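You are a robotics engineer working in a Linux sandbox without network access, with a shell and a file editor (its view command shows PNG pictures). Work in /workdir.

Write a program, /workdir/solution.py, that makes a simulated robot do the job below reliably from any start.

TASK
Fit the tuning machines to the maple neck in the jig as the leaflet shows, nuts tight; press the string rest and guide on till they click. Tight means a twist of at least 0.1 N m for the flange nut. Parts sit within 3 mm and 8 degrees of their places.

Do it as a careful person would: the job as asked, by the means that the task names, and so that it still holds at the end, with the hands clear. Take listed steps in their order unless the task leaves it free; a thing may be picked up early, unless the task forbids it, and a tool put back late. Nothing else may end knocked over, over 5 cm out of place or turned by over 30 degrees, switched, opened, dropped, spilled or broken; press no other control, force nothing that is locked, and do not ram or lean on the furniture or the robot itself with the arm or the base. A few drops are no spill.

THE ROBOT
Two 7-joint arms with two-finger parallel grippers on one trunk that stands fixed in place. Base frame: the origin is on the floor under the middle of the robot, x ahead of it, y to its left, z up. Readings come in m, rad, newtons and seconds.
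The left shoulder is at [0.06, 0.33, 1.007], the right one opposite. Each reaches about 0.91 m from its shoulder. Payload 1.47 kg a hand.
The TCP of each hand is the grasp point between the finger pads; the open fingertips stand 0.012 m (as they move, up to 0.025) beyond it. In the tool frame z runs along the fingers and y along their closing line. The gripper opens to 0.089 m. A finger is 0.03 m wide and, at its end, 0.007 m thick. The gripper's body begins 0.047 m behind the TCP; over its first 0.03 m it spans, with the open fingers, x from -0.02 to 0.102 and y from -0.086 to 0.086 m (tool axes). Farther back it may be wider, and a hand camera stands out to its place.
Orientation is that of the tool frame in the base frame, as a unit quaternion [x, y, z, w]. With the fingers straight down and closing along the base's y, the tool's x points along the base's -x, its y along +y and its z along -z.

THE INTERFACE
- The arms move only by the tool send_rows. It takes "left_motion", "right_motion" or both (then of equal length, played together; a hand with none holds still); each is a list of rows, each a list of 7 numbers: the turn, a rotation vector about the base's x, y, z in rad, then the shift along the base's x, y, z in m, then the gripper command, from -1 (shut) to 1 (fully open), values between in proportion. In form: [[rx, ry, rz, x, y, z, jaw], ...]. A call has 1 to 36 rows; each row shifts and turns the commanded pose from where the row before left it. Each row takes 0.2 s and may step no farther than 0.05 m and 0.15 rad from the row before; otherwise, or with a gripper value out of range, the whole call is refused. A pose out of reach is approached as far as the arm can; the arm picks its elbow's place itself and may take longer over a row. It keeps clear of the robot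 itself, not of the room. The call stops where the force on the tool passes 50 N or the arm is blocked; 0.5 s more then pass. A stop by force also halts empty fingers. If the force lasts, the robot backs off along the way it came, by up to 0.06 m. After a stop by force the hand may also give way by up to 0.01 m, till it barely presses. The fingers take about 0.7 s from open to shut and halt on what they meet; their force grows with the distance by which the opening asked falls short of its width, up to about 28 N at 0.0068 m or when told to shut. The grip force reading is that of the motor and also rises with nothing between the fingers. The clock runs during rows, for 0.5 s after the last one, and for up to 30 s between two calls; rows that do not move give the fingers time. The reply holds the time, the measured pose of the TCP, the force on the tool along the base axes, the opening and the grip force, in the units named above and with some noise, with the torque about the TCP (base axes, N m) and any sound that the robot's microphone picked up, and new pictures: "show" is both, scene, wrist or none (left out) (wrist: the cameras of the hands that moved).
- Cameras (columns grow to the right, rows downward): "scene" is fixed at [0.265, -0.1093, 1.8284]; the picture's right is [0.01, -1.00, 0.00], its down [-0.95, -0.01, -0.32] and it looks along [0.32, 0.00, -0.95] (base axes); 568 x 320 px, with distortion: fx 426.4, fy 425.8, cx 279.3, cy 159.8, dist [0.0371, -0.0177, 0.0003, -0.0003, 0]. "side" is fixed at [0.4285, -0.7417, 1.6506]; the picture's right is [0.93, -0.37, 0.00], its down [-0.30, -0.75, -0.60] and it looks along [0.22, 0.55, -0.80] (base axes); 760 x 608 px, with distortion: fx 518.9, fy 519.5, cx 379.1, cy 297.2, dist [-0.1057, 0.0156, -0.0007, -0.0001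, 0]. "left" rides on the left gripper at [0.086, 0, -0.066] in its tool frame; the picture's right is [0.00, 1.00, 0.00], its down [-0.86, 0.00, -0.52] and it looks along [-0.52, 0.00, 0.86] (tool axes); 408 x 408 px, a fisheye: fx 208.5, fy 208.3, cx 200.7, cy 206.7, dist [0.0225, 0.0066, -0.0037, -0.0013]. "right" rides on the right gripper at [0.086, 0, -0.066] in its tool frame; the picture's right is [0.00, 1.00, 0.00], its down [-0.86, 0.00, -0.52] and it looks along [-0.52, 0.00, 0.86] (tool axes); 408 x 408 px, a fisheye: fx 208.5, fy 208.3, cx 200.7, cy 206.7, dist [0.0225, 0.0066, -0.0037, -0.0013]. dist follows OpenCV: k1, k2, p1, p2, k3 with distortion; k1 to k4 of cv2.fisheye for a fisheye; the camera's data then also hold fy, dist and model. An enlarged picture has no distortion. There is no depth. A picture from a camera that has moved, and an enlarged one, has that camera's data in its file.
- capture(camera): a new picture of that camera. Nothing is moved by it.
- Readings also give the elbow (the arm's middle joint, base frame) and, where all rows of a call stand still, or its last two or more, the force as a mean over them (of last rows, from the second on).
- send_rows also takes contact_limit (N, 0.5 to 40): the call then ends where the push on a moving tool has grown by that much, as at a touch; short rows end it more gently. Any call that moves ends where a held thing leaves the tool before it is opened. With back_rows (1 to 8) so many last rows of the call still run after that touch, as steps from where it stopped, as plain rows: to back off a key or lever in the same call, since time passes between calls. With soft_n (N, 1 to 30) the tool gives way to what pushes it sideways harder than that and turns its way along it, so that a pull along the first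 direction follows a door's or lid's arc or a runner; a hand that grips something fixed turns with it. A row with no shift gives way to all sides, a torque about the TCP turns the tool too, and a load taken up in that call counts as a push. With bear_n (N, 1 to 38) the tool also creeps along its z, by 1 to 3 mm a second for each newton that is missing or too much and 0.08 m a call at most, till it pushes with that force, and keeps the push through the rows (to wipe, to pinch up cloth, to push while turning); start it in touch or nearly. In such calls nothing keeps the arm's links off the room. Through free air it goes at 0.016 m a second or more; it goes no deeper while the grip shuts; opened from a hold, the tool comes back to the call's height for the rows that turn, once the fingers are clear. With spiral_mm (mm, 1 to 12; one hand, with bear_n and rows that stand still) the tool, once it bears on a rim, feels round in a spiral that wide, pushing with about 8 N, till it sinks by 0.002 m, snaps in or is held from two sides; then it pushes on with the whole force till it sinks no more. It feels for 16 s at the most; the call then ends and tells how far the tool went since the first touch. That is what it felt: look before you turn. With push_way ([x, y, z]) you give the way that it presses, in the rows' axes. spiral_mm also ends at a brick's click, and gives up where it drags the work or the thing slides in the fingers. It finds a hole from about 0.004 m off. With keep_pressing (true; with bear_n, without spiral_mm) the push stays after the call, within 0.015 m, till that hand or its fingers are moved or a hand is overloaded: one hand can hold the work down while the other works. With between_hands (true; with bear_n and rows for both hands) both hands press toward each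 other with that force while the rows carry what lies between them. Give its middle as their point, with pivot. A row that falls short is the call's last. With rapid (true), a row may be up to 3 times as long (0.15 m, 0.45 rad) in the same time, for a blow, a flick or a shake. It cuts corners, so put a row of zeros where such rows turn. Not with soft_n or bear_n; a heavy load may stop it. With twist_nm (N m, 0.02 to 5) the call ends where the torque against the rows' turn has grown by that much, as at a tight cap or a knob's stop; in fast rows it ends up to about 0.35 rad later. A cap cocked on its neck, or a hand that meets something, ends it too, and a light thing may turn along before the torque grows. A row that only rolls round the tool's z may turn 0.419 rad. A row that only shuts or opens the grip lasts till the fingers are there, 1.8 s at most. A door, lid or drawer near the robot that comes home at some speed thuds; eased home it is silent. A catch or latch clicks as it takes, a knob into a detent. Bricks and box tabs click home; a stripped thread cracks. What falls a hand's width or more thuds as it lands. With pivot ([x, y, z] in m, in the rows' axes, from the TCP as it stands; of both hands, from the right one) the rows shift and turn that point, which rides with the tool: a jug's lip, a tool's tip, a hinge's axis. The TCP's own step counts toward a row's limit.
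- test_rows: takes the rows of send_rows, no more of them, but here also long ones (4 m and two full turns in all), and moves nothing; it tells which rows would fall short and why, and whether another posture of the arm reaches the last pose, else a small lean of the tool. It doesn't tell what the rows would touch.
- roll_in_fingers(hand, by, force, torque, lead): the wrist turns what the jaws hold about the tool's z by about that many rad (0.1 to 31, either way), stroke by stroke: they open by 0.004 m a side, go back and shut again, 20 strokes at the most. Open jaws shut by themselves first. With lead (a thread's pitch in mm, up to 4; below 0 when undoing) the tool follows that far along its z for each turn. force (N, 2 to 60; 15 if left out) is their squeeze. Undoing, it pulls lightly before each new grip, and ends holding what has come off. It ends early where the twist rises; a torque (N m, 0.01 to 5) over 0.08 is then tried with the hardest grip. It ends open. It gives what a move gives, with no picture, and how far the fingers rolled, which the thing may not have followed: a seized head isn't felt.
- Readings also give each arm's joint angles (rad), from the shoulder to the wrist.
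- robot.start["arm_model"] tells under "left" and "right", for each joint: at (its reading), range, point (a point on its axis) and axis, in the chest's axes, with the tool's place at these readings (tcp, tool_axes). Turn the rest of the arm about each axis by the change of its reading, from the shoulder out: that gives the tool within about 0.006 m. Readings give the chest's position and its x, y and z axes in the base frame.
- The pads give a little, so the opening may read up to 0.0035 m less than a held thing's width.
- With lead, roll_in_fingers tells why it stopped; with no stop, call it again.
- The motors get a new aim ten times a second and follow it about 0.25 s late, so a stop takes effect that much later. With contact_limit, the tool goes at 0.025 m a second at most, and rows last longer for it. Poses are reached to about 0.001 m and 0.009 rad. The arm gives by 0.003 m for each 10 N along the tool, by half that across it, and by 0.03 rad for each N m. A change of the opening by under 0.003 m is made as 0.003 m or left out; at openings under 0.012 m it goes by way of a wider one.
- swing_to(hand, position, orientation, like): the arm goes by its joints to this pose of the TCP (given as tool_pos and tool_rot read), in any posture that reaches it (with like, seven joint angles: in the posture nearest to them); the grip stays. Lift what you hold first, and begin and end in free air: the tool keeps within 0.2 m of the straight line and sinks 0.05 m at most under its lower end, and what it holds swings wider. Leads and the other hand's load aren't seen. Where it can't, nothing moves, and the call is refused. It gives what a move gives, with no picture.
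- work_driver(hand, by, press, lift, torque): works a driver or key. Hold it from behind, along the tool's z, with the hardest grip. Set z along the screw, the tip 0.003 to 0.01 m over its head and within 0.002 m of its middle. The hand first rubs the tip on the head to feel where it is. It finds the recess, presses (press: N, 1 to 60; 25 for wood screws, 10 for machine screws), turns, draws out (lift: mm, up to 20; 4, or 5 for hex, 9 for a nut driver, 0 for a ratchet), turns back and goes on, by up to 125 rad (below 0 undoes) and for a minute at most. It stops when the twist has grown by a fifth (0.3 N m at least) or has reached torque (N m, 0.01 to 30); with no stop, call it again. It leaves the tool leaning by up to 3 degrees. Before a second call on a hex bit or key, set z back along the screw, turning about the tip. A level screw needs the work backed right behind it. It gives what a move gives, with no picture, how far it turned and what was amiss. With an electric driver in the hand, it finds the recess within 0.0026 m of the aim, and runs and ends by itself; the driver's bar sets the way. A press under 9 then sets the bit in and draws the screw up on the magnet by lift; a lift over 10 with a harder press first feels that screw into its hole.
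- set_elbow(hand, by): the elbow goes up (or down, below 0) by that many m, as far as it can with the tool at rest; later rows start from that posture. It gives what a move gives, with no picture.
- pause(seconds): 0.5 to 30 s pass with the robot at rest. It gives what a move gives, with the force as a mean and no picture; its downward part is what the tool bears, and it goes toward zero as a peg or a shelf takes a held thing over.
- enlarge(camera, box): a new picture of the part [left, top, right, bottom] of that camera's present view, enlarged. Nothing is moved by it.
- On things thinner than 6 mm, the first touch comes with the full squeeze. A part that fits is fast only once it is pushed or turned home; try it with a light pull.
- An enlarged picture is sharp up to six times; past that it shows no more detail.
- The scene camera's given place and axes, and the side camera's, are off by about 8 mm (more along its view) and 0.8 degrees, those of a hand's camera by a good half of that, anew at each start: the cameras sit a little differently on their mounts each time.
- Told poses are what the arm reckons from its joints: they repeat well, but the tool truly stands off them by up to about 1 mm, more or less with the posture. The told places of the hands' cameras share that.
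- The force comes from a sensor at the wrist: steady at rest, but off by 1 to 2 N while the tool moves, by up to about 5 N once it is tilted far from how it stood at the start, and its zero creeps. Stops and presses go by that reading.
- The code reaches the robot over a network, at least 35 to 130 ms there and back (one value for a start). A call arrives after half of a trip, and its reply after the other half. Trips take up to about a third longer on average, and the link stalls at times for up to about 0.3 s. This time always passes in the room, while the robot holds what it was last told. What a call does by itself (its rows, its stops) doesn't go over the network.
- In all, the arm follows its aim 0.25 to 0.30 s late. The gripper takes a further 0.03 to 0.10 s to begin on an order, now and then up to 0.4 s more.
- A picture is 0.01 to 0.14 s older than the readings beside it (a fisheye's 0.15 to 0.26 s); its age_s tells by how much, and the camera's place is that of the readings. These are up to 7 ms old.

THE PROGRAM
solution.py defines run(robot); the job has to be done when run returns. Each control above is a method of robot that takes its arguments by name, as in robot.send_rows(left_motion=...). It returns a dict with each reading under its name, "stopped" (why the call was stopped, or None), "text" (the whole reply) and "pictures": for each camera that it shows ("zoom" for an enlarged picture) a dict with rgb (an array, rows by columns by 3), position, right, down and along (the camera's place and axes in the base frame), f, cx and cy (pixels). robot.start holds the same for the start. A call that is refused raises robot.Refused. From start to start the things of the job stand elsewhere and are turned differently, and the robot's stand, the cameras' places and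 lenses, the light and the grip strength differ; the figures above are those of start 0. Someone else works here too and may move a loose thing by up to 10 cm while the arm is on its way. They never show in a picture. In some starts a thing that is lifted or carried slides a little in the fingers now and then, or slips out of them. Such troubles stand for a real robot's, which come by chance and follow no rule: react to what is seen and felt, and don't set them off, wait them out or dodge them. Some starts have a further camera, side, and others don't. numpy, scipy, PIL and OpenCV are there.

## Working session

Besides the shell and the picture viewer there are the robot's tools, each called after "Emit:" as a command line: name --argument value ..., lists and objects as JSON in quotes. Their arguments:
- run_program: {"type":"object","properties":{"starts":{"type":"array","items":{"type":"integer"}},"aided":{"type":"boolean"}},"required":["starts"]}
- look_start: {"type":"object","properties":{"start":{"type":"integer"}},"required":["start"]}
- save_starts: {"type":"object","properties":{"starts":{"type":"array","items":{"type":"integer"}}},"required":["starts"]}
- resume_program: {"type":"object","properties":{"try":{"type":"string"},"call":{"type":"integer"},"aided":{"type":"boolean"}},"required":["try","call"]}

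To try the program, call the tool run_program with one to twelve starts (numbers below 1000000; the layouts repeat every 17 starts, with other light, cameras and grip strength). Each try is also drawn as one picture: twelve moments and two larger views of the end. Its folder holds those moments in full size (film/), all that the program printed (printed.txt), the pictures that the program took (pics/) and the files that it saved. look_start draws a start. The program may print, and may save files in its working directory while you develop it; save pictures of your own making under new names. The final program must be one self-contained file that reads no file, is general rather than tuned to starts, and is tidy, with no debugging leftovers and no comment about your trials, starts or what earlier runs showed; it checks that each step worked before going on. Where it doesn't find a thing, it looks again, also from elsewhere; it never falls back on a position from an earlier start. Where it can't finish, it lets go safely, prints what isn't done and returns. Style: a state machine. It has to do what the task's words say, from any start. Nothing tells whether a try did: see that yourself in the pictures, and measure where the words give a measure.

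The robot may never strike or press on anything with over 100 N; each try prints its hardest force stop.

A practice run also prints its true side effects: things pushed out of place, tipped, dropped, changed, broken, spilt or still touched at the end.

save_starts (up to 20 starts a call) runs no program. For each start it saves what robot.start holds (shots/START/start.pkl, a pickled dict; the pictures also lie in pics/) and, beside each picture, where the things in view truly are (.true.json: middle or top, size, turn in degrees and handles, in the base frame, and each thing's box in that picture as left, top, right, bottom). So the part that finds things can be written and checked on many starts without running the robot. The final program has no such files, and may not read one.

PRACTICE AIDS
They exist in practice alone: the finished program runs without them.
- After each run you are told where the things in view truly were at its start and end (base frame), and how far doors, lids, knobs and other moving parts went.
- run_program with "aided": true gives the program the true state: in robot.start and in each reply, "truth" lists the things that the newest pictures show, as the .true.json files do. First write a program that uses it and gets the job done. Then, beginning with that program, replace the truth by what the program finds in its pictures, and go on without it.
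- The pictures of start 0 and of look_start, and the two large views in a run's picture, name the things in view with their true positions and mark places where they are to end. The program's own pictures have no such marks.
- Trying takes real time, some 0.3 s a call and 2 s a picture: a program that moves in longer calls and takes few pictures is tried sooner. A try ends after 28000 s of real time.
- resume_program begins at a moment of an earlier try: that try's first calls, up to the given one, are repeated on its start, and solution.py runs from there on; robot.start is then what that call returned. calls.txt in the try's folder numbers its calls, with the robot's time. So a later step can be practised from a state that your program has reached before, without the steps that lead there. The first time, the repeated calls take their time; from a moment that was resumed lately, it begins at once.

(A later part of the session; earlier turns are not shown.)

```bash
cd /workdir && cat src/20_vision.py src/25_find.py
```

```text
# ---------------------------------------------------------------- pictures

CAMERA_MOUNT = Pose([0.0864, 0.0, -0.0666], turn('y', -31.245) @ turn('z', 90.0))
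FREE = np.eye(6)
SLIDING = FREE[:, [0, 1]]
PLANAR = FREE[:, [0, 1, 5]]
LEVEL = FREE[:, [0, 1, 2, 5]]


class Lens:
    """Maps between points in a camera's frame and pixels."""

    def __init__(self, data):
        self.f = np.array([data['f'], data.get('fy', data['f'])])
        self.centre = np.array([data['cx'], data['cy']])
        self.size = np.array(data['rgb'].shape[1::-1])
        self.bend = np.array(data['dist'], float) if data.get('model') == 'fisheye' else None

    def project(self, v):
        if self.bend is None:
            return v[..., :2] / np.maximum(v[..., 2:], 1e-6) * self.f + self.centre
        r = np.maximum(norm(v[..., :2]), 1e-12)
        angle = np.minimum(np.arctan2(r, v[..., 2]), 1.4)
        radius = angle * (1 + sum(k * angle ** (2 * i + 2) for i, k in enumerate(self.bend)))
        return v[..., :2] * (radius / r)[..., None] * self.f + self.centre

    def covers(self, pixels):
        return ((pixels > 3) & (pixels < self.size - 4)).all(-1)

    def rays(self, pixels):
        """Directions through the pixels of an enlarged picture."""
        flat = (np.asarray(pixels, float) - self.centre) / self.f
        return np.concatenate([flat, np.ones(flat.shape[:-1] + (1,))], -1)


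class View:
    """A picture from a hand's camera, with the pose that the tool had."""

    def __init__(self, data, tcp, mount, opening):
        self.rgb, self.lens, self.opening = data['rgb'], Lens(data), opening
        axes = Rotation.from_matrix(np.array([data['right'], data['down'], data['along']]).T).as_matrix()
        self.tool = Pose(tcp, axes @ CAMERA_MOUNT.R.T)
        self.camera = self.tool @ mount
        self.tones = cv2.GaussianBlur(np.sqrt(self.rgb.astype(np.float32) / 255 + 0.01), (0, 0), 0.9)
        self.screens = [hull_planes(self.tool(corners)) for corners in hand_solids(opening)]

    def project(self, points):
        return self.lens.project((np.asarray(points) - self.camera.p) @ self.camera.R)

    def on_plane(self, pixels, z):
        rays = self.lens.rays(pixels) @ self.camera.R.T
        return self.camera.p + rays * (z - self.camera.p[2]) / rays[..., 2:]

    def scale(self, point):
        """Pixels to the metre at that point."""
        return self.lens.f[0] / ((point - self.camera.p) @ self.camera.R[:, 2])

    def behind(self, *things):
        """The same view, minding that these placed shapes hide what lies behind them."""
        view = copy.copy(self)
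        view.screens = self.screens + [hull_planes(pose(solid)) for shape, pose in things for solid in shape.solids]
        return view

    def shows(self, points):
        """Which points lie in the picture and are not behind the hand or another screen."""
        shown = self.lens.covers(self.project(points))
        for planes in self.screens:
            shown &= ~blocked(planes, points, self.camera.p - points, 0.0)
        return shown

    def sample(self, image, pixels):
        pixels = pixels.astype(np.float32)
        return cv2.remap(image, pixels[..., 0], pixels[..., 1], cv2.INTER_LINEAR, borderMode=cv2.BORDER_REPLICATE)

    def edges(self, shape, pose):
        """Indices, places and picture directions of those of a shape's edge points that show."""
        index = shape.seen_from(pose.inverse()(self.camera.p))
        index = index[self.shows(pose(shape.points[index]))]
        points = pose(shape.points[index])
        along = self.project(points + shape.tangents[index] @ pose.R.T * 1e-4) - self.project(points)
        return index, points, along / (norm(along)[:, None] + 1e-12)

    def snap(self, points, along, reach):
        """For each point the nearest clear edge across it: where it lies, its normal and its weight."""
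        pixels, across = self.project(points), along[:, ::-1] * [-1, 1]
        steps = np.arange(-reach - 1, reach + 1.01, 0.5)
        line = pixels[:, None] + across[:, None] * steps[:, None]
        tones = np.mean([self.sample(self.tones, line + k * along[:, None]) for k in (-2, 0, 2)], 0)
        slope = norm(tones[:, 2:] - tones[:, :-2])
        before, middle, after, steps = slope[:, :-2], slope[:, 1:-1], slope[:, 2:], steps[2:-2]
        merit = ((middle >= before) & (middle >= after)) * np.minimum(middle, 0.06) * np.exp(-(steps / reach) ** 2)
        pick = np.arange(len(points)), merit.argmax(1)
        curve = np.minimum(before[pick] - 2 * middle[pick] + after[pick], -1e-9)
        offset = steps[pick[1]] + np.clip(0.25 * (before[pick] - after[pick]) / curve, -0.5, 0.5)
        weight = np.minimum(middle[pick] / 0.04, 1.0) ** 2 * (merit[pick] > 0)
        return pixels + across * offset[:, None], across, weight


def finger_reach(opening):
    """How far the fingertips stand beyond the TCP at that opening."""
    return np.interp(opening / MM, (0, 8, 14, 30, 42, 55, 70, 89), (24.4, 25.0, 25.2, 25.0, 23.8, 21.9, 18.9, 12.1)) * MM


def hand_solids(opening):
    """The fingers, their links and the gripper's body, a little oversize, in the tool's frame."""
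    half, tip = opening / MM / 2, finger_reach(opening) / MM
    finger = [box(-15.5, 15.5, half - 0.3, half + 7.5, tip - 45, tip + 0.3),
              np.r_[box(-11, 11, half, half + 14, tip - 14, tip - 13), box(-11, 11, half, half + 17, tip - 45, tip - 44)],
              np.r_[box(-21, 21, half, half + 21, tip - 34, tip - 33), box(-21, 21, 5, half + 50, -50, -49)]]
    return [c * [1, side, 1] * MM for c in finger for side in (-1, 1)] + [box(-40, 35, -50, 50, -100, -45) * MM]


def refine(views, shape, pose, freedom, reaches=(6, 4, 3, 2)):
    """Moves a shape within its freedom till its edges lie on the pictures' edges."""
    for reach in reaches:
        matches = []
        for view in views:
            index, points, along = view.edges(shape, pose)
            if len(index):
                matches.append((view, shape.points[index], *view.snap(points, along, reach)))
        if not matches:
            break
        strength = np.concatenate([match[4] for match in matches])

        def misses(trial):
            return np.concatenate([((view.project(trial(points)) - found) * across).sum(1)
                                   for view, points, found, across, _ in matches])

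        for _ in range(4):
            miss = misses(pose)
            slopes = np.array([misses(pose.twisted(1e-5 * way)) - miss for way in freedom.T]).T / 1e-5
            weighted = slopes.T * strength / (1 + (miss / (0.3 * reach)) ** 2)
            damping = np.diag(1e6 * norm(freedom[:3].T) ** 2 + 100.0)
            pose = pose.twisted(-freedom @ np.linalg.solve(weighted @ slopes + damping, weighted @ miss))
    return pose


def support(views, shape, pose):
    """The share of a shape's showing edges that the pictures bear out."""
    votes = []
    for view in views:
        index, points, along = view.edges(shape, pose)
        if len(index):
            found, _, weight = view.snap(points, along, 4)
            slack = max(0.8, 0.2 * MM * view.scale(pose.p))
            votes.append(np.sqrt(weight) * np.exp(-0.5 * (norm(found - view.project(points)) / slack) ** 2))
    return float(np.concatenate(votes).mean()) if votes else 0.0


def edge_field(tones, blur):
    """At each pixel the cosine and sine of twice the edge's normal, weighted by how clear the edge is."""
    tones = cv2.GaussianBlur(tones, (0, 0), blur)
    gx, gy = cv2.Sobel(tones, cv2.CV_32F, 1, 0) / 8, cv2.Sobel(tones, cv2.CV_32F, 0, 1) / 8
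    xx, xy, yy = (gx * gx).sum(2), (gx * gy).sum(2), (gy * gy).sum(2)
    return np.dstack([xx - yy, 2 * xy]) / (xx + yy + 0.006 ** 2)[..., None]


def search(view, shape, poses, radius, step=0.7 * MM, keep=3):
    """Slides a shape level about each of the poses and returns the places where it fits best."""
    field = edge_field(view.tones, max(0.5, 0.5 * step * view.scale(poses[0].p)))
    line = np.arange(-radius, radius + step / 2, step)
    grid = np.array([[x, y, 0.0] for x in line for y in line if np.hypot(x, y) <= radius + step / 2])
    found = []
    for pose in poses:
        index, points, along = view.edges(shape, pose)
        if len(index) < 20:
            continue
        few = slice(None, None, len(index) // 100 + 1)
        points, (tx, ty) = points[few], along[few].T
        seen = view.sample(field, view.project(grid[:, None] + points))
        merit = (seen[..., 0] * (ty * ty - tx * tx) - seen[..., 1] * 2 * tx * ty).mean(1)
        found.append((merit.max(), pose.shifted(grid[merit.argmax()])))
    return [pose for _, pose in sorted(found, key=lambda entry: -entry[0])[:keep]]


def locate(view, shape, poses, radius, freedom, keep=3):
    """The best fit of a shape near the poses, with its support."""
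    fits = [refine([view], shape, pose, freedom) for pose in search(view, shape, poses, radius, keep=keep)]
    return max(((pose, support([view], shape, pose)) for pose in fits), key=lambda fit: fit[1], default=(poses[0], 0.0))


# ---------------------------------------------------------------- finding things

def plan_view(view, frame, xs, ys):
    """The picture as seen from straight above, on a grid in a level frame, and where it is valid."""
    pixels = view.project(frame(np.stack(np.meshgrid(xs, ys, 0.0, indexing='ij'), -1)[:, :, 0]))
    return view.sample(view.rgb, pixels).astype(np.float32), view.lens.covers(pixels)


def find_headstock(view, heights):
    """The place where six dark spots on maple best match the holes, and how well they do."""
    step = 1.5 * MM
    xs, ys = np.arange(0.2, 0.9, step), np.arange(-0.35, 0.45, step)
    best = 0.0, None
    for z in heights:
        rgb, valid = plan_view(view, Pose(z * UP), xs, ys)
        around = cv2.morphologyEx(cv2.GaussianBlur(rgb, (0, 0), 1.0), cv2.MORPH_CLOSE, np.ones((11, 11)))
        maple = valid & (around[..., 0] > 1.3 * around[..., 2]) & (around[..., 0] > 40)
        spots = maple * (1 - cv2.GaussianBlur(rgb[..., 0], (0, 0), 1.5) / (around[..., 0] + 1))
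        for yaw in range(-45, 46, 3):
            shifts = np.round(POSTS @ turn('z', yaw).T * MM / step).astype(int)[:, :2]
            match = np.min([np.roll(spots, -shift, (0, 1)) for shift in shifts], 0)
            i, j = np.unravel_index(match.argmax(), match.shape)
            if match[i, j] > best[0]:
                best = match[i, j], upright([xs[i], ys[j], z], yaw)
    return best


def fit_holes(view, guess, radius):
    """The headstock's pose in one picture, and its support."""
    trials = [guess.raised(z * MM) @ upright(vec(), yaw) for z in (-12, -6, 0, 6, 12) for yaw in (-3, 0, 3)]
    return locate(view, HOLES, trials, radius, FREE)


def fit_mount(sightings, mount, neck):
    """The camera's true place on its hand, and the neck's pose, from sightings of the holes."""
    def misses(x):
        holes = neck.twisted(LEVEL @ x[6:])(POSTS * MM)
        return np.concatenate([(view.lens.project((view.tool @ mount.twisted(x[:6])).inverse()(holes))
                                - view.project(seen(POSTS * MM))).ravel() / view.scale(seen.p) / (0.2 * MM)
                               for view, seen in sightings] + [x[:3] / (6 * MM), x[3:6] / 0.01])

    fit = least_squares(misses, np.zeros(10), x_scale=1e-3, loss='soft_l1')
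    return mount.twisted(fit.x[:6]), neck.twisted(LEVEL @ fit.x[6:]), np.sqrt(np.mean(fit.fun ** 2)) * 0.2 * MM
```

```bash
cd /workdir && cat src/27_parts.py src/30_arm.py
```

```text
# ---------------------------------------------------------------- loose parts

BOARD_HALF = vec(135, 460, 0)
BOARD_THICKNESS = 9 * MM


def brass(rgb, mat):
    red, green, blue = np.moveaxis(rgb / mat, -1, 0)
    return (red - blue > 0.4 * (red + blue)) & (green < 0.85 * red) & (green > 0.4 * red)


def pale(rgb, mat):
    ratio = rgb / mat
    return (ratio.min(-1) > 1.25) & (ratio.min(-1) > 0.7 * ratio.max(-1))


def dark(rgb, mat):
    grey = rgb.mean(-1)
    return grey < 0.75 * cv2.medianBlur(grey.astype(np.uint8), 31)


class Kind:
    """A sort of part: its shape, the ways it can stand, and a patch of its top that has a telling colour."""

    def __init__(self, name, shape, stances, period, colour, patch, least):
        self.name, self.shape, self.stances, self.period = name, shape, stances, period
        self.colour, self.patch, self.least = colour, np.array(patch, float) * MM, least
        self.freedom = PLANAR if period else SLIDING


class Part:
    """A part where it was seen, and how well the pictures bore that out."""

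    def __init__(self, kind, pose, merit=1.0):
        self.kind, self.pose, self.merit = kind, pose, merit

    @property
    def points(self):
        return self.pose(self.kind.shape.points)


ON_EDGE, FLAT = Pose(vec(z=5.8)), Pose(vec(z=2.8), turn('x', 90))
TUNERS = Kind('tuner', TUNER, [Pose()], 360, pale, [(x, y, 9) for x in (-4, 4) for y in (28, 35)], 0.42)
NUTS = Kind('nut', NUT, [Pose()], 60, brass, lathe([(6.2, 8)], 12), 0.5)
GUIDES = Kind('string guide', GUIDE, [Pose()], 0, dark, lathe([(3, 11)], 8), 0.5)
RESTS = Kind('string rest', REST, [FLAT, ON_EDGE], 180, pale, [(x, 0, 0) for x in range(-17, 18, 4)], 0.6)


def floor_under(board, point):
    """The height of the board or, beside it, of the table."""
    on_board = (np.abs(board.inverse()(point)) < BOARD_HALF)[:2].all()
    return board.p[2] - (0.0 if on_board else BOARD_THICKNESS)


class Survey:
    """Pictures taken from one place, joined to a plan of the bench at the height of the parts' tops."""

    def __init__(self, views, board, corner, size):
        self.views, self.board = views, board
        self.frame = board @ Pose(corner + 9 * MM * UP)
        xs, ys = (np.arange(0.0, length, MM) for length in size[:2])
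        self.rgb, self.valid = np.zeros((len(xs), len(ys), 3), np.float32), np.zeros((len(xs), len(ys)), bool)
        for view in views:
            rgb, valid = plan_view(view, self.frame, xs, ys)
            self.rgb[valid], self.valid[valid] = rgb[valid], True
        self.field = edge_field(np.sqrt(self.rgb / 255 + 0.01), 1.0) * cv2.erode(np.uint8(self.valid), np.ones((7, 7)))[..., None]

    def matched(self, image, points, weights):
        """The weighted sum of the image at the points, for every shift of them."""
        stencil = np.zeros((91, 91), np.float32)
        np.add.at(stencil, tuple(np.round(points[:, :2] / MM).astype(int).T + 45), weights / len(points))
        return cv2.filter2D(image.astype(np.float32), -1, stencil, borderType=cv2.BORDER_CONSTANT)

    def candidates(self, kind, stance, mat, count):
        """The places where the top of a part so standing matches the plan best."""
        coloured = kind.colour(self.rgb, mat) & self.valid
        shown = kind.shape.seen_from(stance.inverse()(UP))
        heights = stance(kind.shape.points[shown])[:, 2]
        shown = shown[(heights > 4 * MM) & (heights < 14 * MM)]
        poses = [upright(vec(), yaw) @ stance for yaw in range(0, kind.period or 1, 6)]
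        merits = []
        for pose in poses:
            points, (tx, ty, _) = pose(kind.shape.points[shown]), (kind.shape.tangents[shown] @ pose.R.T).T
            edges = self.matched(self.field[..., 0], points, tx * tx - ty * ty) - self.matched(self.field[..., 1], points, 2 * tx * ty)
            merits.append(edges * self.matched(coloured, pose(kind.patch), 1.0))
        best, which = np.max(merits, 0), np.argmax(merits, 0)
        for _ in range(count):
            i, j = np.unravel_index(best.argmax(), best.shape)
            if best[i, j] < 0.12:
                return
            spot = self.frame(vec(i, j, -9))
            yield upright(spot, self.frame.yaw) @ poses[which[i, j]], best[i, j]
            cv2.circle(best, (int(j), int(i)), 12, 0.0, -1)

    def parts(self, mat):
        fits = []
        for kind, count in ((TUNERS, 12), (NUTS, 12), (GUIDES, 6), (RESTS, 5)):
            for stance in kind.stances:
                for pose, m in self.candidates(kind, stance, mat, count):
                    pose = refine(self.views, kind.shape, pose, kind.freedom)
                    fits.append(Part(kind, pose, support(self.views, kind.shape, pose))); fits[-1].m=m
        return fits


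# ---------------------------------------------------------------- arms

FULL_OPENING = 0.089
TIP = 25.1 * MM


class Arm:
    """One arm with its gripper and its camera."""

    def __init__(self, robot, side):
        self.robot, self.side, self.reading = robot, side, robot.start
        self.shoulder = np.array(robot.start['chest position']) + robot.start['arm_model'][side]['point'][0]
        self.lens = Lens(robot.start['pictures'][side])
        self.mount = CAMERA_MOUNT
        self.aim = self.pose
        self.jaw = float(np.clip(2 * self.opening / FULL_OPENING - 1, -1, 1))

    def read(self, name):
        return np.array(self.reading[f'{self.side}_{name}'], float)

    @property
    def pose(self):
        return Pose(self.read('tool_pos'), Rotation.from_quat(self.read('tool_rot')).as_matrix())

    @property
    def opening(self):
        return float(self.read('width'))

    def slack(self, pose):
        """How much farther out the arm could still reach than to that pose."""
        wrist = pose.p - 0.247 * pose.R[:, 2] - self.shoulder
        along = wrist @ pose.R[:, 2]
        return 0.647 - np.hypot(along, np.sqrt(max(wrist @ wrist - along ** 2, 0.0)) - 0.076)

    def winding(self, pose):
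        """How far the last joint stands from the middle of its range at that pose, in degrees."""
        return wrap(pose.yaw - heading(pose.p - self.shoulder) - 180.0)

    def reaches(self, pose, margin=6 * MM):
        return self.slack(pose) > margin and abs(self.winding(pose)) < 155.0

    def send(self, poses, hold=0, **options):
        """Plays the poses as rows; tells whether a stop ended them early."""
        poses = list(poses)
        poses += [poses[-1] if poses else self.aim] * hold
        for first in range(0, len(poses), 36):
            path = [self.aim] + poses[first:first + 36]
            rows = [[*rotvec(b.R @ a.R.T).tolist(), *(b.p - a.p).tolist(), self.jaw] for a, b in zip(path, path[1:])]
            self.reading = self.robot.send_rows(**{f'{self.side}_motion': rows}, **options)
            if self.reading['stopped']:
                self.aim = self.pose
                if "row's line" in self.reading['stopped']:
                    way = (path[-1].p - path[0].p) / max(norm(path[-1].p - path[0].p), 1e-9)
                    self.aim = Pose(path[0].p + way * (way @ (self.pose.p - path[0].p)), path[0].R)
                return True
            self.aim = path[-1]
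        return False

    def trim(self):
        """At rest in free air: draws the reckoned aim toward where the tool really stands."""
        miss = np.r_[self.pose.p - self.aim.p, rotvec(self.pose.R @ self.aim.R.T)]
        self.aim = self.aim.twisted(miss * (1.0 if norm(miss[:3]) > 1.5 * MM or norm(miss[3:]) > 0.025 else 0.4))

    def path(self, start, goal, step=0.04):
        """Poses along a straight line; the tool turns the way round that the last joint allows."""
        spin = wrap(goal.yaw - start.yaw)
        if abs(spin) > 25.0:
            now = self.winding(start)
            if start is self.aim:
                joint = np.degrees(self.read('joint angles')[6]) * (1 if self.side == 'left' else -1)
                now = joint + wrap(now - joint)
            spin += 360.0 * round((self.winding(goal) - now - spin) / 360.0)
        lean = rotvec(start.R.T @ turn('z', -spin) @ goal.R)
        count = int(max(1, np.ceil(norm(goal.p - start.p) / step), np.ceil((abs(np.radians(spin)) + norm(lean)) / 0.145)))
        return [Pose(start.p + t * (goal.p - start.p), turn('z', t * spin) @ start.R @ Rotation.from_rotvec(t * lean).as_matrix())
                for t in np.arange(1, count + 1) / count]

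    def route(self, goals, step):
        poses = []
        for goal in goals:
            poses += self.path(poses[-1] if poses else self.aim, goal, step)
        return poses

    def move(self, *goals, step=0.04, hold=0, **options):
        return self.send(self.route(goals, step), hold, **options)

    def go(self, *goals, step=0.04):
        """Moves through free air and comes to rest; near the shoulder in short legs, minding the elbow."""
        poses = self.route(goals, step)
        leg = 8 if min(norm((pose.p - 0.247 * pose.R[:, 2] - self.shoulder)[:2]) for pose in poses) < 0.5 else 36
        while poses:
            if self.send(poses[:leg], hold=0 if poses[leg:] else 4):
                raise Trouble(f'the {self.side} arm was stopped on its way: {self.reading["stopped"]}')
            poses = poses[leg:]
            if (self.read('elbow')[1] - self.shoulder[1]) * np.sign(self.shoulder[1]) > 0.05:
                self.reading = self.robot.set_elbow(hand=self.side, by=0.1)
        self.trim()

    def travel(self, goal, height):
        """Goes to the goal by way of that height."""
        ends = [Pose([*pose.p[:2], height], pose.R) for pose in (self.aim, goal) if pose.p[2] < height - MM]
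        self.go(*ends, goal)

    def touch(self, goal, force=3.0, step=3 * MM):
        """Moves slowly toward the goal; tells whether something was met on the way."""
        return self.move(goal, step=step, contact_limit=force)

    def settle(self, goal, within=0.4 * MM, tries=3):
        """Brings the tool to rest within that distance, sideways, of the goal."""
        self.go(goal)
        for _ in range(tries):
            miss = self.pose.p - goal.p
            if norm(miss[:2]) < within and abs(miss[2]) < 2 * within:
                return
            self.go(goal.raised(2 * MM), goal)

    def grip(self, opening):
        """Drives the jaws to that opening, or onto what lies between them."""
        self.jaw = float(np.clip(2 * opening / FULL_OPENING - 1, -1, 1))
        self.send([], hold=2)
        return self.opening

    def wait(self, seconds=0.5):
        self.reading = self.robot.pause(seconds=seconds)

    def look(self, point=None, radius=0.0):
        """A whole picture, or one enlarged to that radius about a point."""
        if point is None:
            data = self.robot.capture(camera=self.side)['pictures'][self.side]
        else:
            camera = self.pose @ self.mount
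            half = int(np.clip(self.lens.f[0] * radius / norm(point - camera.p), 34, 130))
            x, y = np.clip(self.lens.project(camera.inverse()(point)), half, self.lens.size - half).astype(int).tolist()
            data = self.robot.enlarge(camera=self.side, box=[x - half, y - half, x + half, y + half])['pictures']['zoom']
        return View(data, self.read('tool_pos'), self.mount, self.opening)

    def viewpoint(self, point, distance, angle, winding=0.0):
        """The tool's pose from which the camera sees a point that many degrees off the tool's axis."""
        R, a = pointing(heading(point - self.shoulder) + 180.0 + winding), np.radians(angle)
        return Pose(point - R @ (self.mount.p + distance * np.array([-np.sin(a), 0.0, np.cos(a)])), R)
```

```bash
cd /workdir && cat src/50_job.py src/dbg.py mk.sh lib.py tr.py t3.py
```

```text
# ---------------------------------------------------------------- the job

MAT = -15.0 * MM                    # heights and places in the jig's frame
HEADSTOCK_ON_BLOCKS = 11.0 * MM
HEADSTOCK_ON_JIG = 26.0 * MM
JIG_BESIDE_NECK = vec(133, 0, -11)


class Job:
    """The state machine: each state is a method that returns the next one."""

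    def __init__(self, robot):
        self.robot = robot
        self.left, self.right = Arm(robot, 'left'), Arm(robot, 'right')
        self.neck = self.jig = self.board = None

    # ---- getting about

    def travel(self, arm, goal):
        arm.travel(goal, self.jig.p[2] + 0.095)

    def park(self, arm):
        if arm is self.left:
            self.travel(arm, arm.viewpoint(self.board(vec(0, 335, 0)), 0.30, 8))
        else:
            self.travel(arm, Pose(self.jig(vec(-100, -330, 250)), pointing(180)))

    # ---- finding the work

    def glimpses(self):
        """Whole pictures from both hands: first from where they are, then from other places."""
        yield from (self.left.look(), self.right.look())
        for x, yaw in itertools.product((0.45, 0.55), (180, 120, 240)):
            self.right.go(Pose([x, -0.15, 1.1], pointing(yaw)))
            yield self.right.look()

    def find_work(self):
        for view in self.glimpses():
            match, guess = find_headstock(view, np.arange(0.69, 0.88, 0.03))
            if match < 0.25:
                continue
            self.jig = guess @ Pose(JIG_BESIDE_NECK)
            self.park(self.right)
            self.left.go(self.left.viewpoint(guess.p, 0.22, 10))
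            match, self.neck = find_headstock(self.left.look(guess.p, 0.085), guess.p[2] + np.arange(-0.04, 0.041, 0.01))
            if match > 0.5:
                return self.calibrate_left
        raise Trouble('the neck is nowhere to be seen')

    def calibrate(self, arm):
        """Finds where the arm's camera really sits, by the holes seen from all round and a touch on the jig."""
        sightings = []
        for winding, distance, angle in ((-120, 0.13, 10), (-60, 0.17, 30), (0, 0.13, 10), (0, 0.17, 30),
                                         (60, 0.13, 10), (120, 0.17, 30)):
            self.travel(arm, arm.viewpoint(self.neck.p, distance, angle, winding))
            view = arm.look(self.neck.p, 0.065)
            seen, merit = fit_holes(view, self.neck, 16 * MM)
            if merit > 0.5:
                sightings.append((view, seen))
        if len(sightings) < 5:
            raise Trouble('the holes do not show clearly')
        arm.mount, neck, miss = fit_mount(sightings, CAMERA_MOUNT, self.neck)
        if miss > 0.4 * MM:
            raise Trouble('the sightings of the holes disagree')
        jig = neck @ Pose(JIG_BESIDE_NECK)
        spots = [Pose(jig(vec(x, y, 0)), pointing(jig.yaw + 180)) for x, y in ((-40, 70), (-30, -110))]
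        spot = max(spots, key=arm.slack).raised(finger_reach(0.0))
        arm.grip(0.0)
        self.travel(arm, spot.raised(18 * MM))
        if not arm.touch(spot.raised(-18 * MM)):
            raise Trouble("the jig's plate is not where it should be")
        error = arm.pose.p[2] - spot.p[2]
        arm.go(arm.aim.raised(0.05))
        arm.mount, self.neck, self.jig = arm.mount.raised(-error), neck.raised(error), jig.raised(error)
        log('calibrated', arm.side, (arm.mount.p - CAMERA_MOUNT.p) * 1e3, 'miss', miss * 1e3, 'n', len(sightings), self.neck, 'error', error * 1e3)

    def calibrate_left(self):
        self.calibrate(self.left)
        self.board = self.jig @ Pose(vec(-55, -100, -15))
        self.park(self.left)
        return self.calibrate_right

    def calibrate_right(self):
        self.calibrate(self.right)
        self.park(self.right)
        return self.fit_tuner

# ---- development aids (not part of the final program)
import pickle, time
from PIL import Image
np.set_printoptions(precision=4, suppress=True, linewidth=170)
Pose.__repr__ = lambda s: '<%s yaw %.1f tilt %.1f>' % ((s.p * 1e3).round(1).tolist(), wrap(s.yaw), s.tilt)
_N = [0]
_view_init = View.__init__
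def _vi(s, data, tcp, mount, opening):
    _view_init(s, data, tcp, mount, opening)
    if not globals().get('OFFLINE'):
        _N[0] += 1; s.n = _N[0]
        pickle.dump(({k: v for k, v in data.items() if k != 'rgb'}, tcp, mount.p, mount.R, opening), open('v%03d.pkl' % s.n, 'wb'))
        Image.fromarray(data['rgb']).save('v%03d.jpg' % s.n, quality=97, subsampling=0)
View.__init__ = _vi
def load(run, n, start='*'):
    import glob
    f = glob.glob('/workdir/runs/%03d_start%s/v%03d.pkl' % (run, start, n))[0]
    data, tcp, p, R, o = pickle.load(open(f, 'rb')); data['rgb'] = np.array(Image.open(f[:-4] + '.jpg'))
    v = View(data, tcp, Pose(p, R), o); v.n = n
    return v
def overlay(view, *fits, sc=1.5):
    im = cv2.resize((np.clip(view.rgb / 255., 0, 1) ** 0.7 * 255).astype(np.uint8), None, fx=sc, fy=sc, interpolation=cv2.INTER_CUBIC)
    for shape, pose in fits:
        for u in view.project(view.edges(shape, pose)[1]):
            cv2.circle(im, tuple(((u + .5) * sc * 16 - 8).astype(int).tolist()), 14, (255, 0, 255), -1, cv2.LINE_AA, 4)
    return im
def show(view, *fits):
    Image.fromarray(overlay(view, *fits)).save('o%03d.jpg' % view.n, quality=90)
def rep(a, t=''):
    r = a.reading
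    extra = [l for l in r['text'].split('\n') if not l.startswith(('left', 'right', 'chest', 'clock'))]
    print(t, 't%.0f' % r['clock'], a.pose.__repr__().split(' tilt')[0], 'F', a.read('force').tolist(), 'T', a.read('wrist_torque').tolist(), 'w %.1f' % (a.opening * 1e3), a.read('gripper_force'), '|'.join(extra)[:TEXT], flush=True)
TEXT = 60
def resumed(robot):
    if 'left' not in robot.start['pictures'] or 'right' not in robot.start['pictures']:
        robot.start['pictures'] = {k: robot.capture(camera=k)['pictures'][k] for k in ('left', 'right')}

_CLOCK = [0.0]
def log(*a):
    print('%4.0f v%d' % (_CLOCK[0], _N[0]), *[('%.2f' % x if isinstance(x, (float, np.floating)) else x.round(2) if isinstance(x, np.ndarray) else x) for x in a], flush=True)
_send = Arm.send
_ELB = [0.0]
def _s(s, *a, **k):
    r = _send(s, *a, **k); _CLOCK[0] = s.reading['clock']
    _ELB[0] = max(_ELB[0], s.reading['left_elbow'][1])
    if s.reading['left_elbow'][1] > 0.41: log('ELBOW', s.reading['left_elbow'], s.pose)
    if s.reading.get('heard'): log('heard', s.reading['heard'])
    return r
Arm.send = _s
#!/bin/bash
# mk.sh exp.py : development build
cat src/[0-8]*.py src/dbg.py "$@" > solution.py; python3 -c "import ast;ast.parse(open('solution.py').read())"; date
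import glob
OFFLINE=True
exec(''.join(open(f).read() for f in sorted(glob.glob('/workdir/src/[0-8]*.py'))+['/workdir/src/dbg.py']))
import json,glob
NAMES={'tuning machine':TUNERS,'flange nut':NUTS,'string guide':GUIDES,'bone string rest':RESTS}
def truth(start):
    out=[]
    for t in json.load(open(f'/workdir/shots/{start%17}/pics/000_left.true.json'))['things']:
        if t['name'] in NAMES:
            k=NAMES[t['name']]; p=np.array(t['centre'])
            if k is TUNERS: p=upright(p,t['yaw'])(vec(y=-15))
            out.append((k,p,t['yaw'],t['tilt']))
    return out
exec(open('lib.py').read()); exec(open('tr.py').read())
ims=[]
for st in (34, 35, 36, 37, 38, 40, 41, 42, 43, 46, 49, 50):
    V=[load(32,n,st) for n in range(16,20)]
    p,R,_=pickle.load(open(f'runs/032_start{st}/board.pkl','rb')); b=Pose(p,R)
    t0=time.time()
    S=Survey(V,b,vec(-175,160,0),vec(350,340,0))
    mat=np.median(S.rgb[45:305,45:295].reshape(-1,3),0)
    F=S.parts(mat); T=truth(st); print(st,len(T),mat,round(time.time()-t0,1))
    for k in (TUNERS,NUTS,GUIDES,RESTS):
        s=''
        for f in F:
            if f.kind is k:
                d=min(norm((f.pose.p-t[1])[:2]) for t in T if t[0] is k)*1e3
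                s+=(' %.2f/%.2f'%(f.m,f.merit))+('(%.0f)'%d if d<5 else 'X')
        print('  ',k.name[:8],s)
    ims.append(S.rgb.astype(np.uint8))
Image.fromarray(np.vstack([np.hstack(ims[i:i+4]) for i in (0,4,8)])).save('/tmp/m.jpg',quality=90)
```

```bash
cd /workdir && cat c5.py e7.py e8.py e9.py
```

```text
def setup5(robot):
    resumed(robot)
    L,R=Arm(robot,'left'),Arm(robot,'right')
    L.mount=CAMERA_MOUNT@Pose(vec(-1.4934,0.7015,-3.4863),Rotation.from_rotvec(np.radians([-0.1257,0.2441,0.3645])).as_matrix())
    L.mount=L.mount.shifted(vec(z=1.4))
    R.mount=CAMERA_MOUNT@Pose(vec(-6.71,-0.89,3.91),Rotation.from_rotvec(np.array([-1.64,-3.11,-1.80])*1e-3).as_matrix())
    return L,R,upright(vec(569.1,8.9,774.0),-0.2)
POST=Shape([lathe([(4.35, 0), (4.35, 6.4), (3.3, 7.5)]),lathe([(3.1, 7.5), (3.1, 17.6), (2.05, 18.7)])],step=0.5)
NUTS5=[(463,340),(463,294),(468,215),(417,320),(417,274),(417,228)]
def full(a): print('   ',' | '.join(l for l in a.reading['text'].split('\n') if not l.startswith(('left_','right_','chest','clock','left joints','right joints'))))
PIN=Shape([lathe([(2.0,0),(2.0,6.0),(1.3,6.8)])],step=0.4,outline=True)
SLOT=Shape([box(-21.2,21.2,3.7,9.0,0,3.0),box(-21.3,21.3,-60,-3.7,0,5.0)],outline=True)
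SLOT_=SLOT.points[:,1]>-0.025
for k in ('points','tangents','left','right','solid','crease'): setattr(SLOT,k,getattr(SLOT,k)[SLOT_])
def run(robot):
    global TEXT
    TEXT=300
    L,R,jig=setup5(robot)
    R.move(Pose([0.42,-0.35,1.02],pointing(-90)))
    T=[t for t in robot.start['truth'] if t['name']=='tuning machine']
    L.grip(0.018)
    for i,(t,post,beta) in enumerate(zip(T,POSTS,(0,0,60,90,-90,45))):
        g=upright([*t['centre'][:2],0.759],t['yaw'])@Pose(vec(y=-15))
        nest=jig@upright(post*MM,-90*np.sign(post[0]))
        hold=Pose(vec(z=13)+TIP*UP,pointing(-90+beta))
        if not L.reaches(g@hold) or not L.reaches(nest@hold): hold=Pose(hold.p,pointing(-90+beta+50)); print('alt')
        L.move(Pose([*L.aim.p[:2],0.87],L.aim.R),(g@hold).raised(0.05),hold=4)
        v=L.look(g(vec(0,10,15)),0.04)
        g,s=locate(v,TUNER,[g@upright(vec(),a) for a in(-5,0,5)],4*MM,PLANAR); print('tuner',g,s)
        L.settle((g@hold).raised(0.0),0.5*MM)
        L.grip(0)
        inhand=L.pose.inverse()@g
        L.move(L.aim.raised(0.06),(nest@hold).raised(0.06),(nest@hold).raised(0.012),hold=4)
        v=L.look(nest(vec(0,8,20)),0.035)
        p0=v.tool@inhand
        p1=refine([v],TUNER,p0,PLANAR); print(' inhand',p0,p1,support([v],TUNER,p1)); show(v,(TUNER,p1))
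        inhand=v.tool.inverse()@p1
        goal=nest@inhand.inverse(); goal=Pose(nest.p+ (pointing(goal.yaw)@-inhand.p),pointing(goal.yaw))
        L.settle(goal.raised(7*MM).shifted(vec(0.5*(i%3),-0.5*(i%2))),0.4*MM,3)
        L.send([],hold=3,bear_n=8,spiral_mm=2.5); rep(L,'spiral'); print('   depth',(L.pose.p-goal.p)*1e3)
        L.resync()
        L.grip(0.018); L.move(L.aim.raised(0.05),hold=4)
    L.move(L.aim.raised(0.05))
    L.move(L.viewpoint(jig.p,90,0.22,40),hold=4)
    v=L.look(jig.p,0.08)
    fits=[]
    for post in POSTS:
        nest=jig@upright(post*MM,-90*np.sign(post[0]))
        p=refine([v],TUNER,nest,PLANAR); fits.append((TUNER,p)); print(nest.inverse()@p,support([v],TUNER,p))
    show(v,*fits)
def run(robot):
    global TEXT
    TEXT=200
    L,R,jig=setup5(robot)
    neck=upright(vec(437.05,9.9,785.0),-0.15)
    L.move(L.viewpoint(jig(vec(0,0,60)),-90,0.17,5),hold=1)
    hold=Pose(vec(0,-240,-9+23.2),pointing(-90))
    R.grip(0.068)
    R.move((neck@hold).raised(0.06),neck@hold,hold=3); rep(R,'at')
    R.grip(0); rep(R,'grip'); R.wait(1); rep(R,'w')
    R.move(R.aim.raised(0.012),step=0.006,hold=4); rep(R,'up'); print(R.reading['text'])
    R.move(R.aim.raised(0.05),step=0.012,hold=4); rep(R,'up')
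    v=R.look()
    goal=Pose(jig(vec(0,0,11+62)),jig.R)
    R.move(goal@hold,step=0.02,hold=5); rep(R,'over')
    v=R.look()
    L.wait(1)
    v=L.look(goal.p,0.075)
    p,s=locate(v,HOLES,[goal.raised(z*MM) for z in (-8,-4,0,4)],8*MM,FREE); show(v,(HOLES,p)); print(jig.inverse()@p,s,rotvec(p.R)*57.3)
    robot.capture(camera='scene')
def run(robot):
    global TEXT
    TEXT=100
    L,R,jig=setup5(robot)
    R.jaw=-1
    p=Pose(jig(vec(-2.3,-0.6,72.6)),jig.R)
    def see(p):
        v=L.look(p.p,0.06)
        p,s=locate(v,HOLES,[p],4*MM,FREE); show(v,(HOLES,p)); print(jig.inverse()@p,round(s,2),(rotvec(p.R)*57.3).round(2)); return p
    for h in (62,62,56,48,40,32,26,24):
        miss=jig(vec(0,0,h))-p.p
        goal=R.pose.shifted(miss); goal.R=R.aim.R
        before=R.pose.p
        if h>=62: R.settle(goal,0.4*MM,3)
        else: R.move(goal,step=0.003,hold=4)
        rep(R,h)
        p=see(p.shifted(R.pose.p-before))
    R.grip(0.066); rep(R,'open'); p=see(p)
    R.move(R.aim.raised(0.08),hold=3); p=see(p)
    R.move(R.viewpoint(jig(vec(0,-500,20)),90,0.16,10),hold=4); R.look(jig(vec(0,-500,20)),0.07)
    R.move(Pose([0.42,-0.35,1.02],pointing(-90)),hold=2)
```

```bash
cd /workdir && cat e10.py e12.py e13.py e17.py
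```

```text
def corner(pitch,height,inset):
    R=pointing(0,pitch)
    return Pose(vec(inset,0,height)-R@vec(-15,0,25.1),R)
def run(robot):
    global TEXT
    TEXT=0
    L,R,jig=setup5(robot)
    head=jig.raised(26*MM)
    for nut,post,pitch,hi,span,step in ((2,3,0,330,300,0.41),(5,2,22,210,120,0.1)):
        L.grip(0.022)
        x,y=NUTS5[nut]
        g=upright(vec(x-0.8,y-1,759))
        L.move(Pose([*L.aim.p[:2],0.9],L.aim.R),Pose([*g.p[:2],0.9],pointing(180)),Pose(g.p+vec(z=55),pointing(180)),hold=5)
        v=L.look(g.p,0.02)
        g,s=locate(v,NUT,[upright(g.p,a) for a in range(0,60,10)],4*MM,PLANAR); print('nut',g,s)
        hold=corner(pitch,2.2,15 if pitch==0 else 5)
        g=upright(g.p,150+wrap(g.yaw+30-150,60))
        L.move((g@hold).raised(0.012)); L.settle(g@hold,0.5*MM,3); rep(L,'at')
        L.grip(0); rep(L,'grip')
        inhand=L.pose.inverse()@g@upright(vec(),30)
        post=head@Pose(POSTS[post]*MM)
        at=lambda yaw,z: upright(post.p+z*UP,yaw)@hold
        L.move(L.aim.raised(0.1),at(hi,0.08),at(hi,0.024),hold=5)
        v=L.look(post(vec(z=15)),0.025)
        p1=refine([v],NUT,v.tool@inhand,PLANAR); post=refine([v],POST,post,SLIDING); show(v,(NUT,p1),(POST,post)); print(v.tool@inhand,p1,post,support([v],NUT,p1),support([v],POST,post))
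        inhand=v.tool.inverse()@p1
        goal=Pose(post.p-at(hi,0).R@inhand.p,at(hi,0).R)
        L.settle(goal.raised(20*MM),0.4*MM,3); rep(L,'above')
        L.move(goal,step=0.003,contact_limit=3); rep(L,'down'); z=(L.pose.p-goal.p)[2]; print((L.pose.p-goal.p)*1e3)
        L.move(L.aim.raised(-0.001))
        for i in range(40):
            n=int(np.ceil(np.radians(span)/step))
            if pitch==0: rows=[Pose(L.aim.p,pointing(hi-span*k/n)) for k in range(1,n+1)]
            else: rows=[at(hi-span*k/n,max(z,0)) for k in range(1,n+1)]
            stop=L.send(rows,twist_nm=0.11); rep(L,'stroke'); 
            z-=span/360*MM
            if stop: full(L); L.wait(); rep(L,'rest'); break
            L.grip(0.021)
            if pitch==0: L.send([Pose(L.aim.p,pointing(hi-span*k/n)) for k in range(n-1,-1,-1)]+[at(hi,max(z,0))])
            else: L.send([at(hi-span*k/n,max(z,0)) for k in range(n-1,-1,-1)],hold=1)
            L.grip(0)
            if i<2: rep(L,'  regrip')
        L.grip(0.024); L.move(L.aim.raised(0.02),hold=4)
        v=L.look(post(vec(z=8)),0.02)
        g,s=locate(v,NUT,[upright(post.p,a) for a in range(0,60,6)],2*MM,PLANAR); print(g,s); show(v,(NUT,g))
def run(robot):
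    global TEXT
    TEXT=0
    L,R,jig=setup5(robot)
    head=jig.raised(26*MM)
    L.grip(0.024)
    g=upright(vec(436.4,181,759))
    L.move(Pose([*L.aim.p[:2],0.88],L.aim.R),Pose([*g.p[:2],0.88],pointing(180)),Pose(g.p+vec(z=50),pointing(180)),hold=5)
    v=L.look(g.p,0.02)
    g,s=locate(v,GUIDE,[g],4*MM,SLIDING); print('guide',g,s); show(v,(GUIDE,g))
    hold=Pose(vec(z=2)+TIP*UP,pointing(180))
    L.move((g@hold).raised(0.012)); L.settle(g@hold,0.5*MM); rep(L,'at')
    L.grip(0); rep(L,'grip')
    inhand=L.pose.inverse()@g
    pin=head@Pose(vec(0,-67.2))
    L.move(L.aim.raised(0.1),Pose(pin.p+vec(z=80),pointing(180)),Pose(pin.p+vec(z=27+20),pointing(180)),hold=5)
    v=L.look(pin(vec(z=12)),0.02)
    p1=refine([v],GUIDE,v.tool@inhand,SLIDING); pin,s=locate(v,PIN,[pin],2*MM,SLIDING); show(v,(GUIDE,p1),(PIN,pin)); print(v.tool@inhand,p1,head.inverse()@pin,support([v],GUIDE,p1),s)
    inhand=v.tool.inverse()@p1
    goal=Pose(pin.p-pointing(180)@inhand.p,pointing(180))
    L.settle(goal.raised(8.5*MM),0.25*MM); rep(L,'above')
    L.move(goal,step=0.002,contact_limit=3); rep(L,'down'); print((L.pose.p-goal.p)*1e3); full(L)
    v=L.look(pin(vec(z=8)),0.02)
    L.send([],hold=3,bear_n=10,spiral_mm=2); rep(L,'spiral'); print((L.pose.p-goal.p)*1e3); full(L); L.resync()
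    v=L.look(pin(vec(z=8)),0.02)
    L.grip(0.022); L.move(L.aim.raised(0.025),hold=4)
    v=L.look(pin(vec(z=8)),0.02); g=refine([v],GUIDE,pin.raised(3*MM),FREE[:,[2]]); show(v,(GUIDE,g)); print(g)
    L.grip(0)
    top=Pose(pin.p+vec(z=11.5+24.4),pointing(180))
    L.move(top.raised(0.009)); L.move(top.raised(-0.002),step=0.003,contact_limit=3); rep(L,'touch'); print((L.pose.p-top.p)*1e3)
    for f in (10,20,30,38):
        L.send([],hold=6,bear_n=f); rep(L,f); print((L.pose.p-top.p)*1e3); full(L); L.resync()
    L.move(top.raised(0.02)); L.grip(0.022); L.wait()
    v=L.look(pin(vec(z=8)),0.02); g=refine([v],GUIDE,pin.raised(1*MM),FREE[:,[2]]); show(v,(GUIDE,g)); print(g)
def run(robot):
    global TEXT
    TEXT=0
    L,R,jig=setup5(robot)
    head=jig.raised(26*MM)
    g=Pose(vec(395.9,127.2,762),turn('z',93.9)@turn('x',90))
    grasp=Pose([*g.p[:2],0.761+0.0238],pointing(3.9))
    L.grip(0.052)
    L.move(Pose([*L.aim.p[:2],0.88],L.aim.R),grasp.raised(0.09),grasp.raised(0.01),hold=2); L.settle(grasp,0.5*MM,3); L.grip(0); rep(L,'grip'); full(L)
    inhand=L.pose.inverse()@g; inhand.p[1]=0
    L.move(L.aim.raised(0.05),hold=4); full(L)
    spot=np.array([0.44,0.0,0.90])
    A=pointing(-90,-45); A=Pose(spot-A@inhand.p,A)
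    L.move(Pose(A.p,pointing(-90)),A,hold=3); rep(L,'A')
    spot=L.pose(inhand.p)
    Rb=turn('x',45)@pointing(180)
    B=Pose(spot-Rb@vec(z=26)+vec(1.5),Rb)
    R.grip(0.018)
    R.move(Pose(B(vec(z=-50)),Rb),hold=2)
    R.move(Pose(B(vec(z=-20)),Rb),step=0.01,hold=4); rep(R,'B-20')
    R.move(B,step=0.005,contact_limit=3); rep(R,'B'); print((R.pose.p-B.p)*1e3)
    R.grip(0); L.look(spot,0.03); L.grip(0.056)
    R.move(Pose(R.aim(vec(z=-60)),R.aim.R),step=0.015)
    L.move(Pose([0.42,0.25,0.98],pointing(-90)))
    inhand=Pose(vec(z=26),np.diag([1,-1,-1]))
    slot=head@Pose(vec(1.2,-97.5,6))
    goal=Pose(vec(569.8,-88.7,838.3),pointing(180))
    R.move(Pose([*R.aim.p[:2],0.92],pointing(180)),goal.raised(0.05),goal.raised(0.016),hold=5)
    R.look(slot(vec(z=12)),0.035)
    y=0
    for i in range(6):
        g=goal.shifted(vec(y=y))
        R.settle(g.raised(7*MM),0.4*MM,2); 
        R.move(g.raised(-3*MM),step=0.002,contact_limit=3); rep(R,'down'); d=(R.pose.p-goal.p)*1e3; print(d)
        if d[2]<2.6: break
        y=d[1]+(0.5 if d[2]>5 else -0.5)
    R.look(slot(vec(z=8)),0.03)
    for f in (8,14,20,26,32,38):
        R.send([],hold=5,bear_n=f,soft_n=2); rep(R,f); print((R.pose.p-goal.p)*1e3); full(R); R.resync()
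        if 'snap' in R.reading['text']: print([k for k in R.reading if not k.startswith(('left','right'))]); break
    R.move(R.aim.raised(0.001)); R.grip(0.016); R.move(R.aim.raised(0.02),hold=4)
    v=R.look(slot(vec(z=8)),0.03)
    r=robot.capture(camera='right')
    for t in r['truth']:
        if 'rest' in t['name']: print(t)
def d(a,t):
    print(t,'miss',((a.pose.p-a.aim.p)*1e3).round(1),(rotvec(a.pose.R@a.aim.R.T)*57.3).round(1),a.read('force'),a.reading['stopped'] or '')
def run(robot):
    L,R,jig=setup5(robot)
    print(L.pose)
    L.send([],hold=4); d(L,'still')
    L.move(L.aim.raised(0.01),hold=4); d(L,'up')
    L.move(L.aim.raised(0.02),hold=4); d(L,'up')
    top=Pose(vec(569.1,-57.9,835.9),pointing(180))
    L.resync(); L.grip(0)
    L.move(top.raised(0.02),hold=4); d(L,'back')
    for opt in (dict(bear_n=30),dict(bear_n=30,soft_n=2)):
        L.resync()
        L.move(top.raised(0.005),hold=4); d(L,'near')
        L.move(top.raised(-0.003),step=0.003,contact_limit=3); d(L,'touch')
        L.send([],hold=6,**opt); d(L,'bear')
        L.wait(0.5); d(L,'wait')
        L.wait(2); d(L,'wait')
        L.move(L.aim.raised(0.01),hold=4); d(L,'up')
        L.wait(2); d(L,'wait')
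        L.move(L.aim.raised(0.01),hold=4); d(L,'up')
        L.move(L.aim.shifted(vec(-40)),hold=4); d(L,'side')
        L.move(L.aim.shifted(vec(40)),hold=4); d(L,'side')
```

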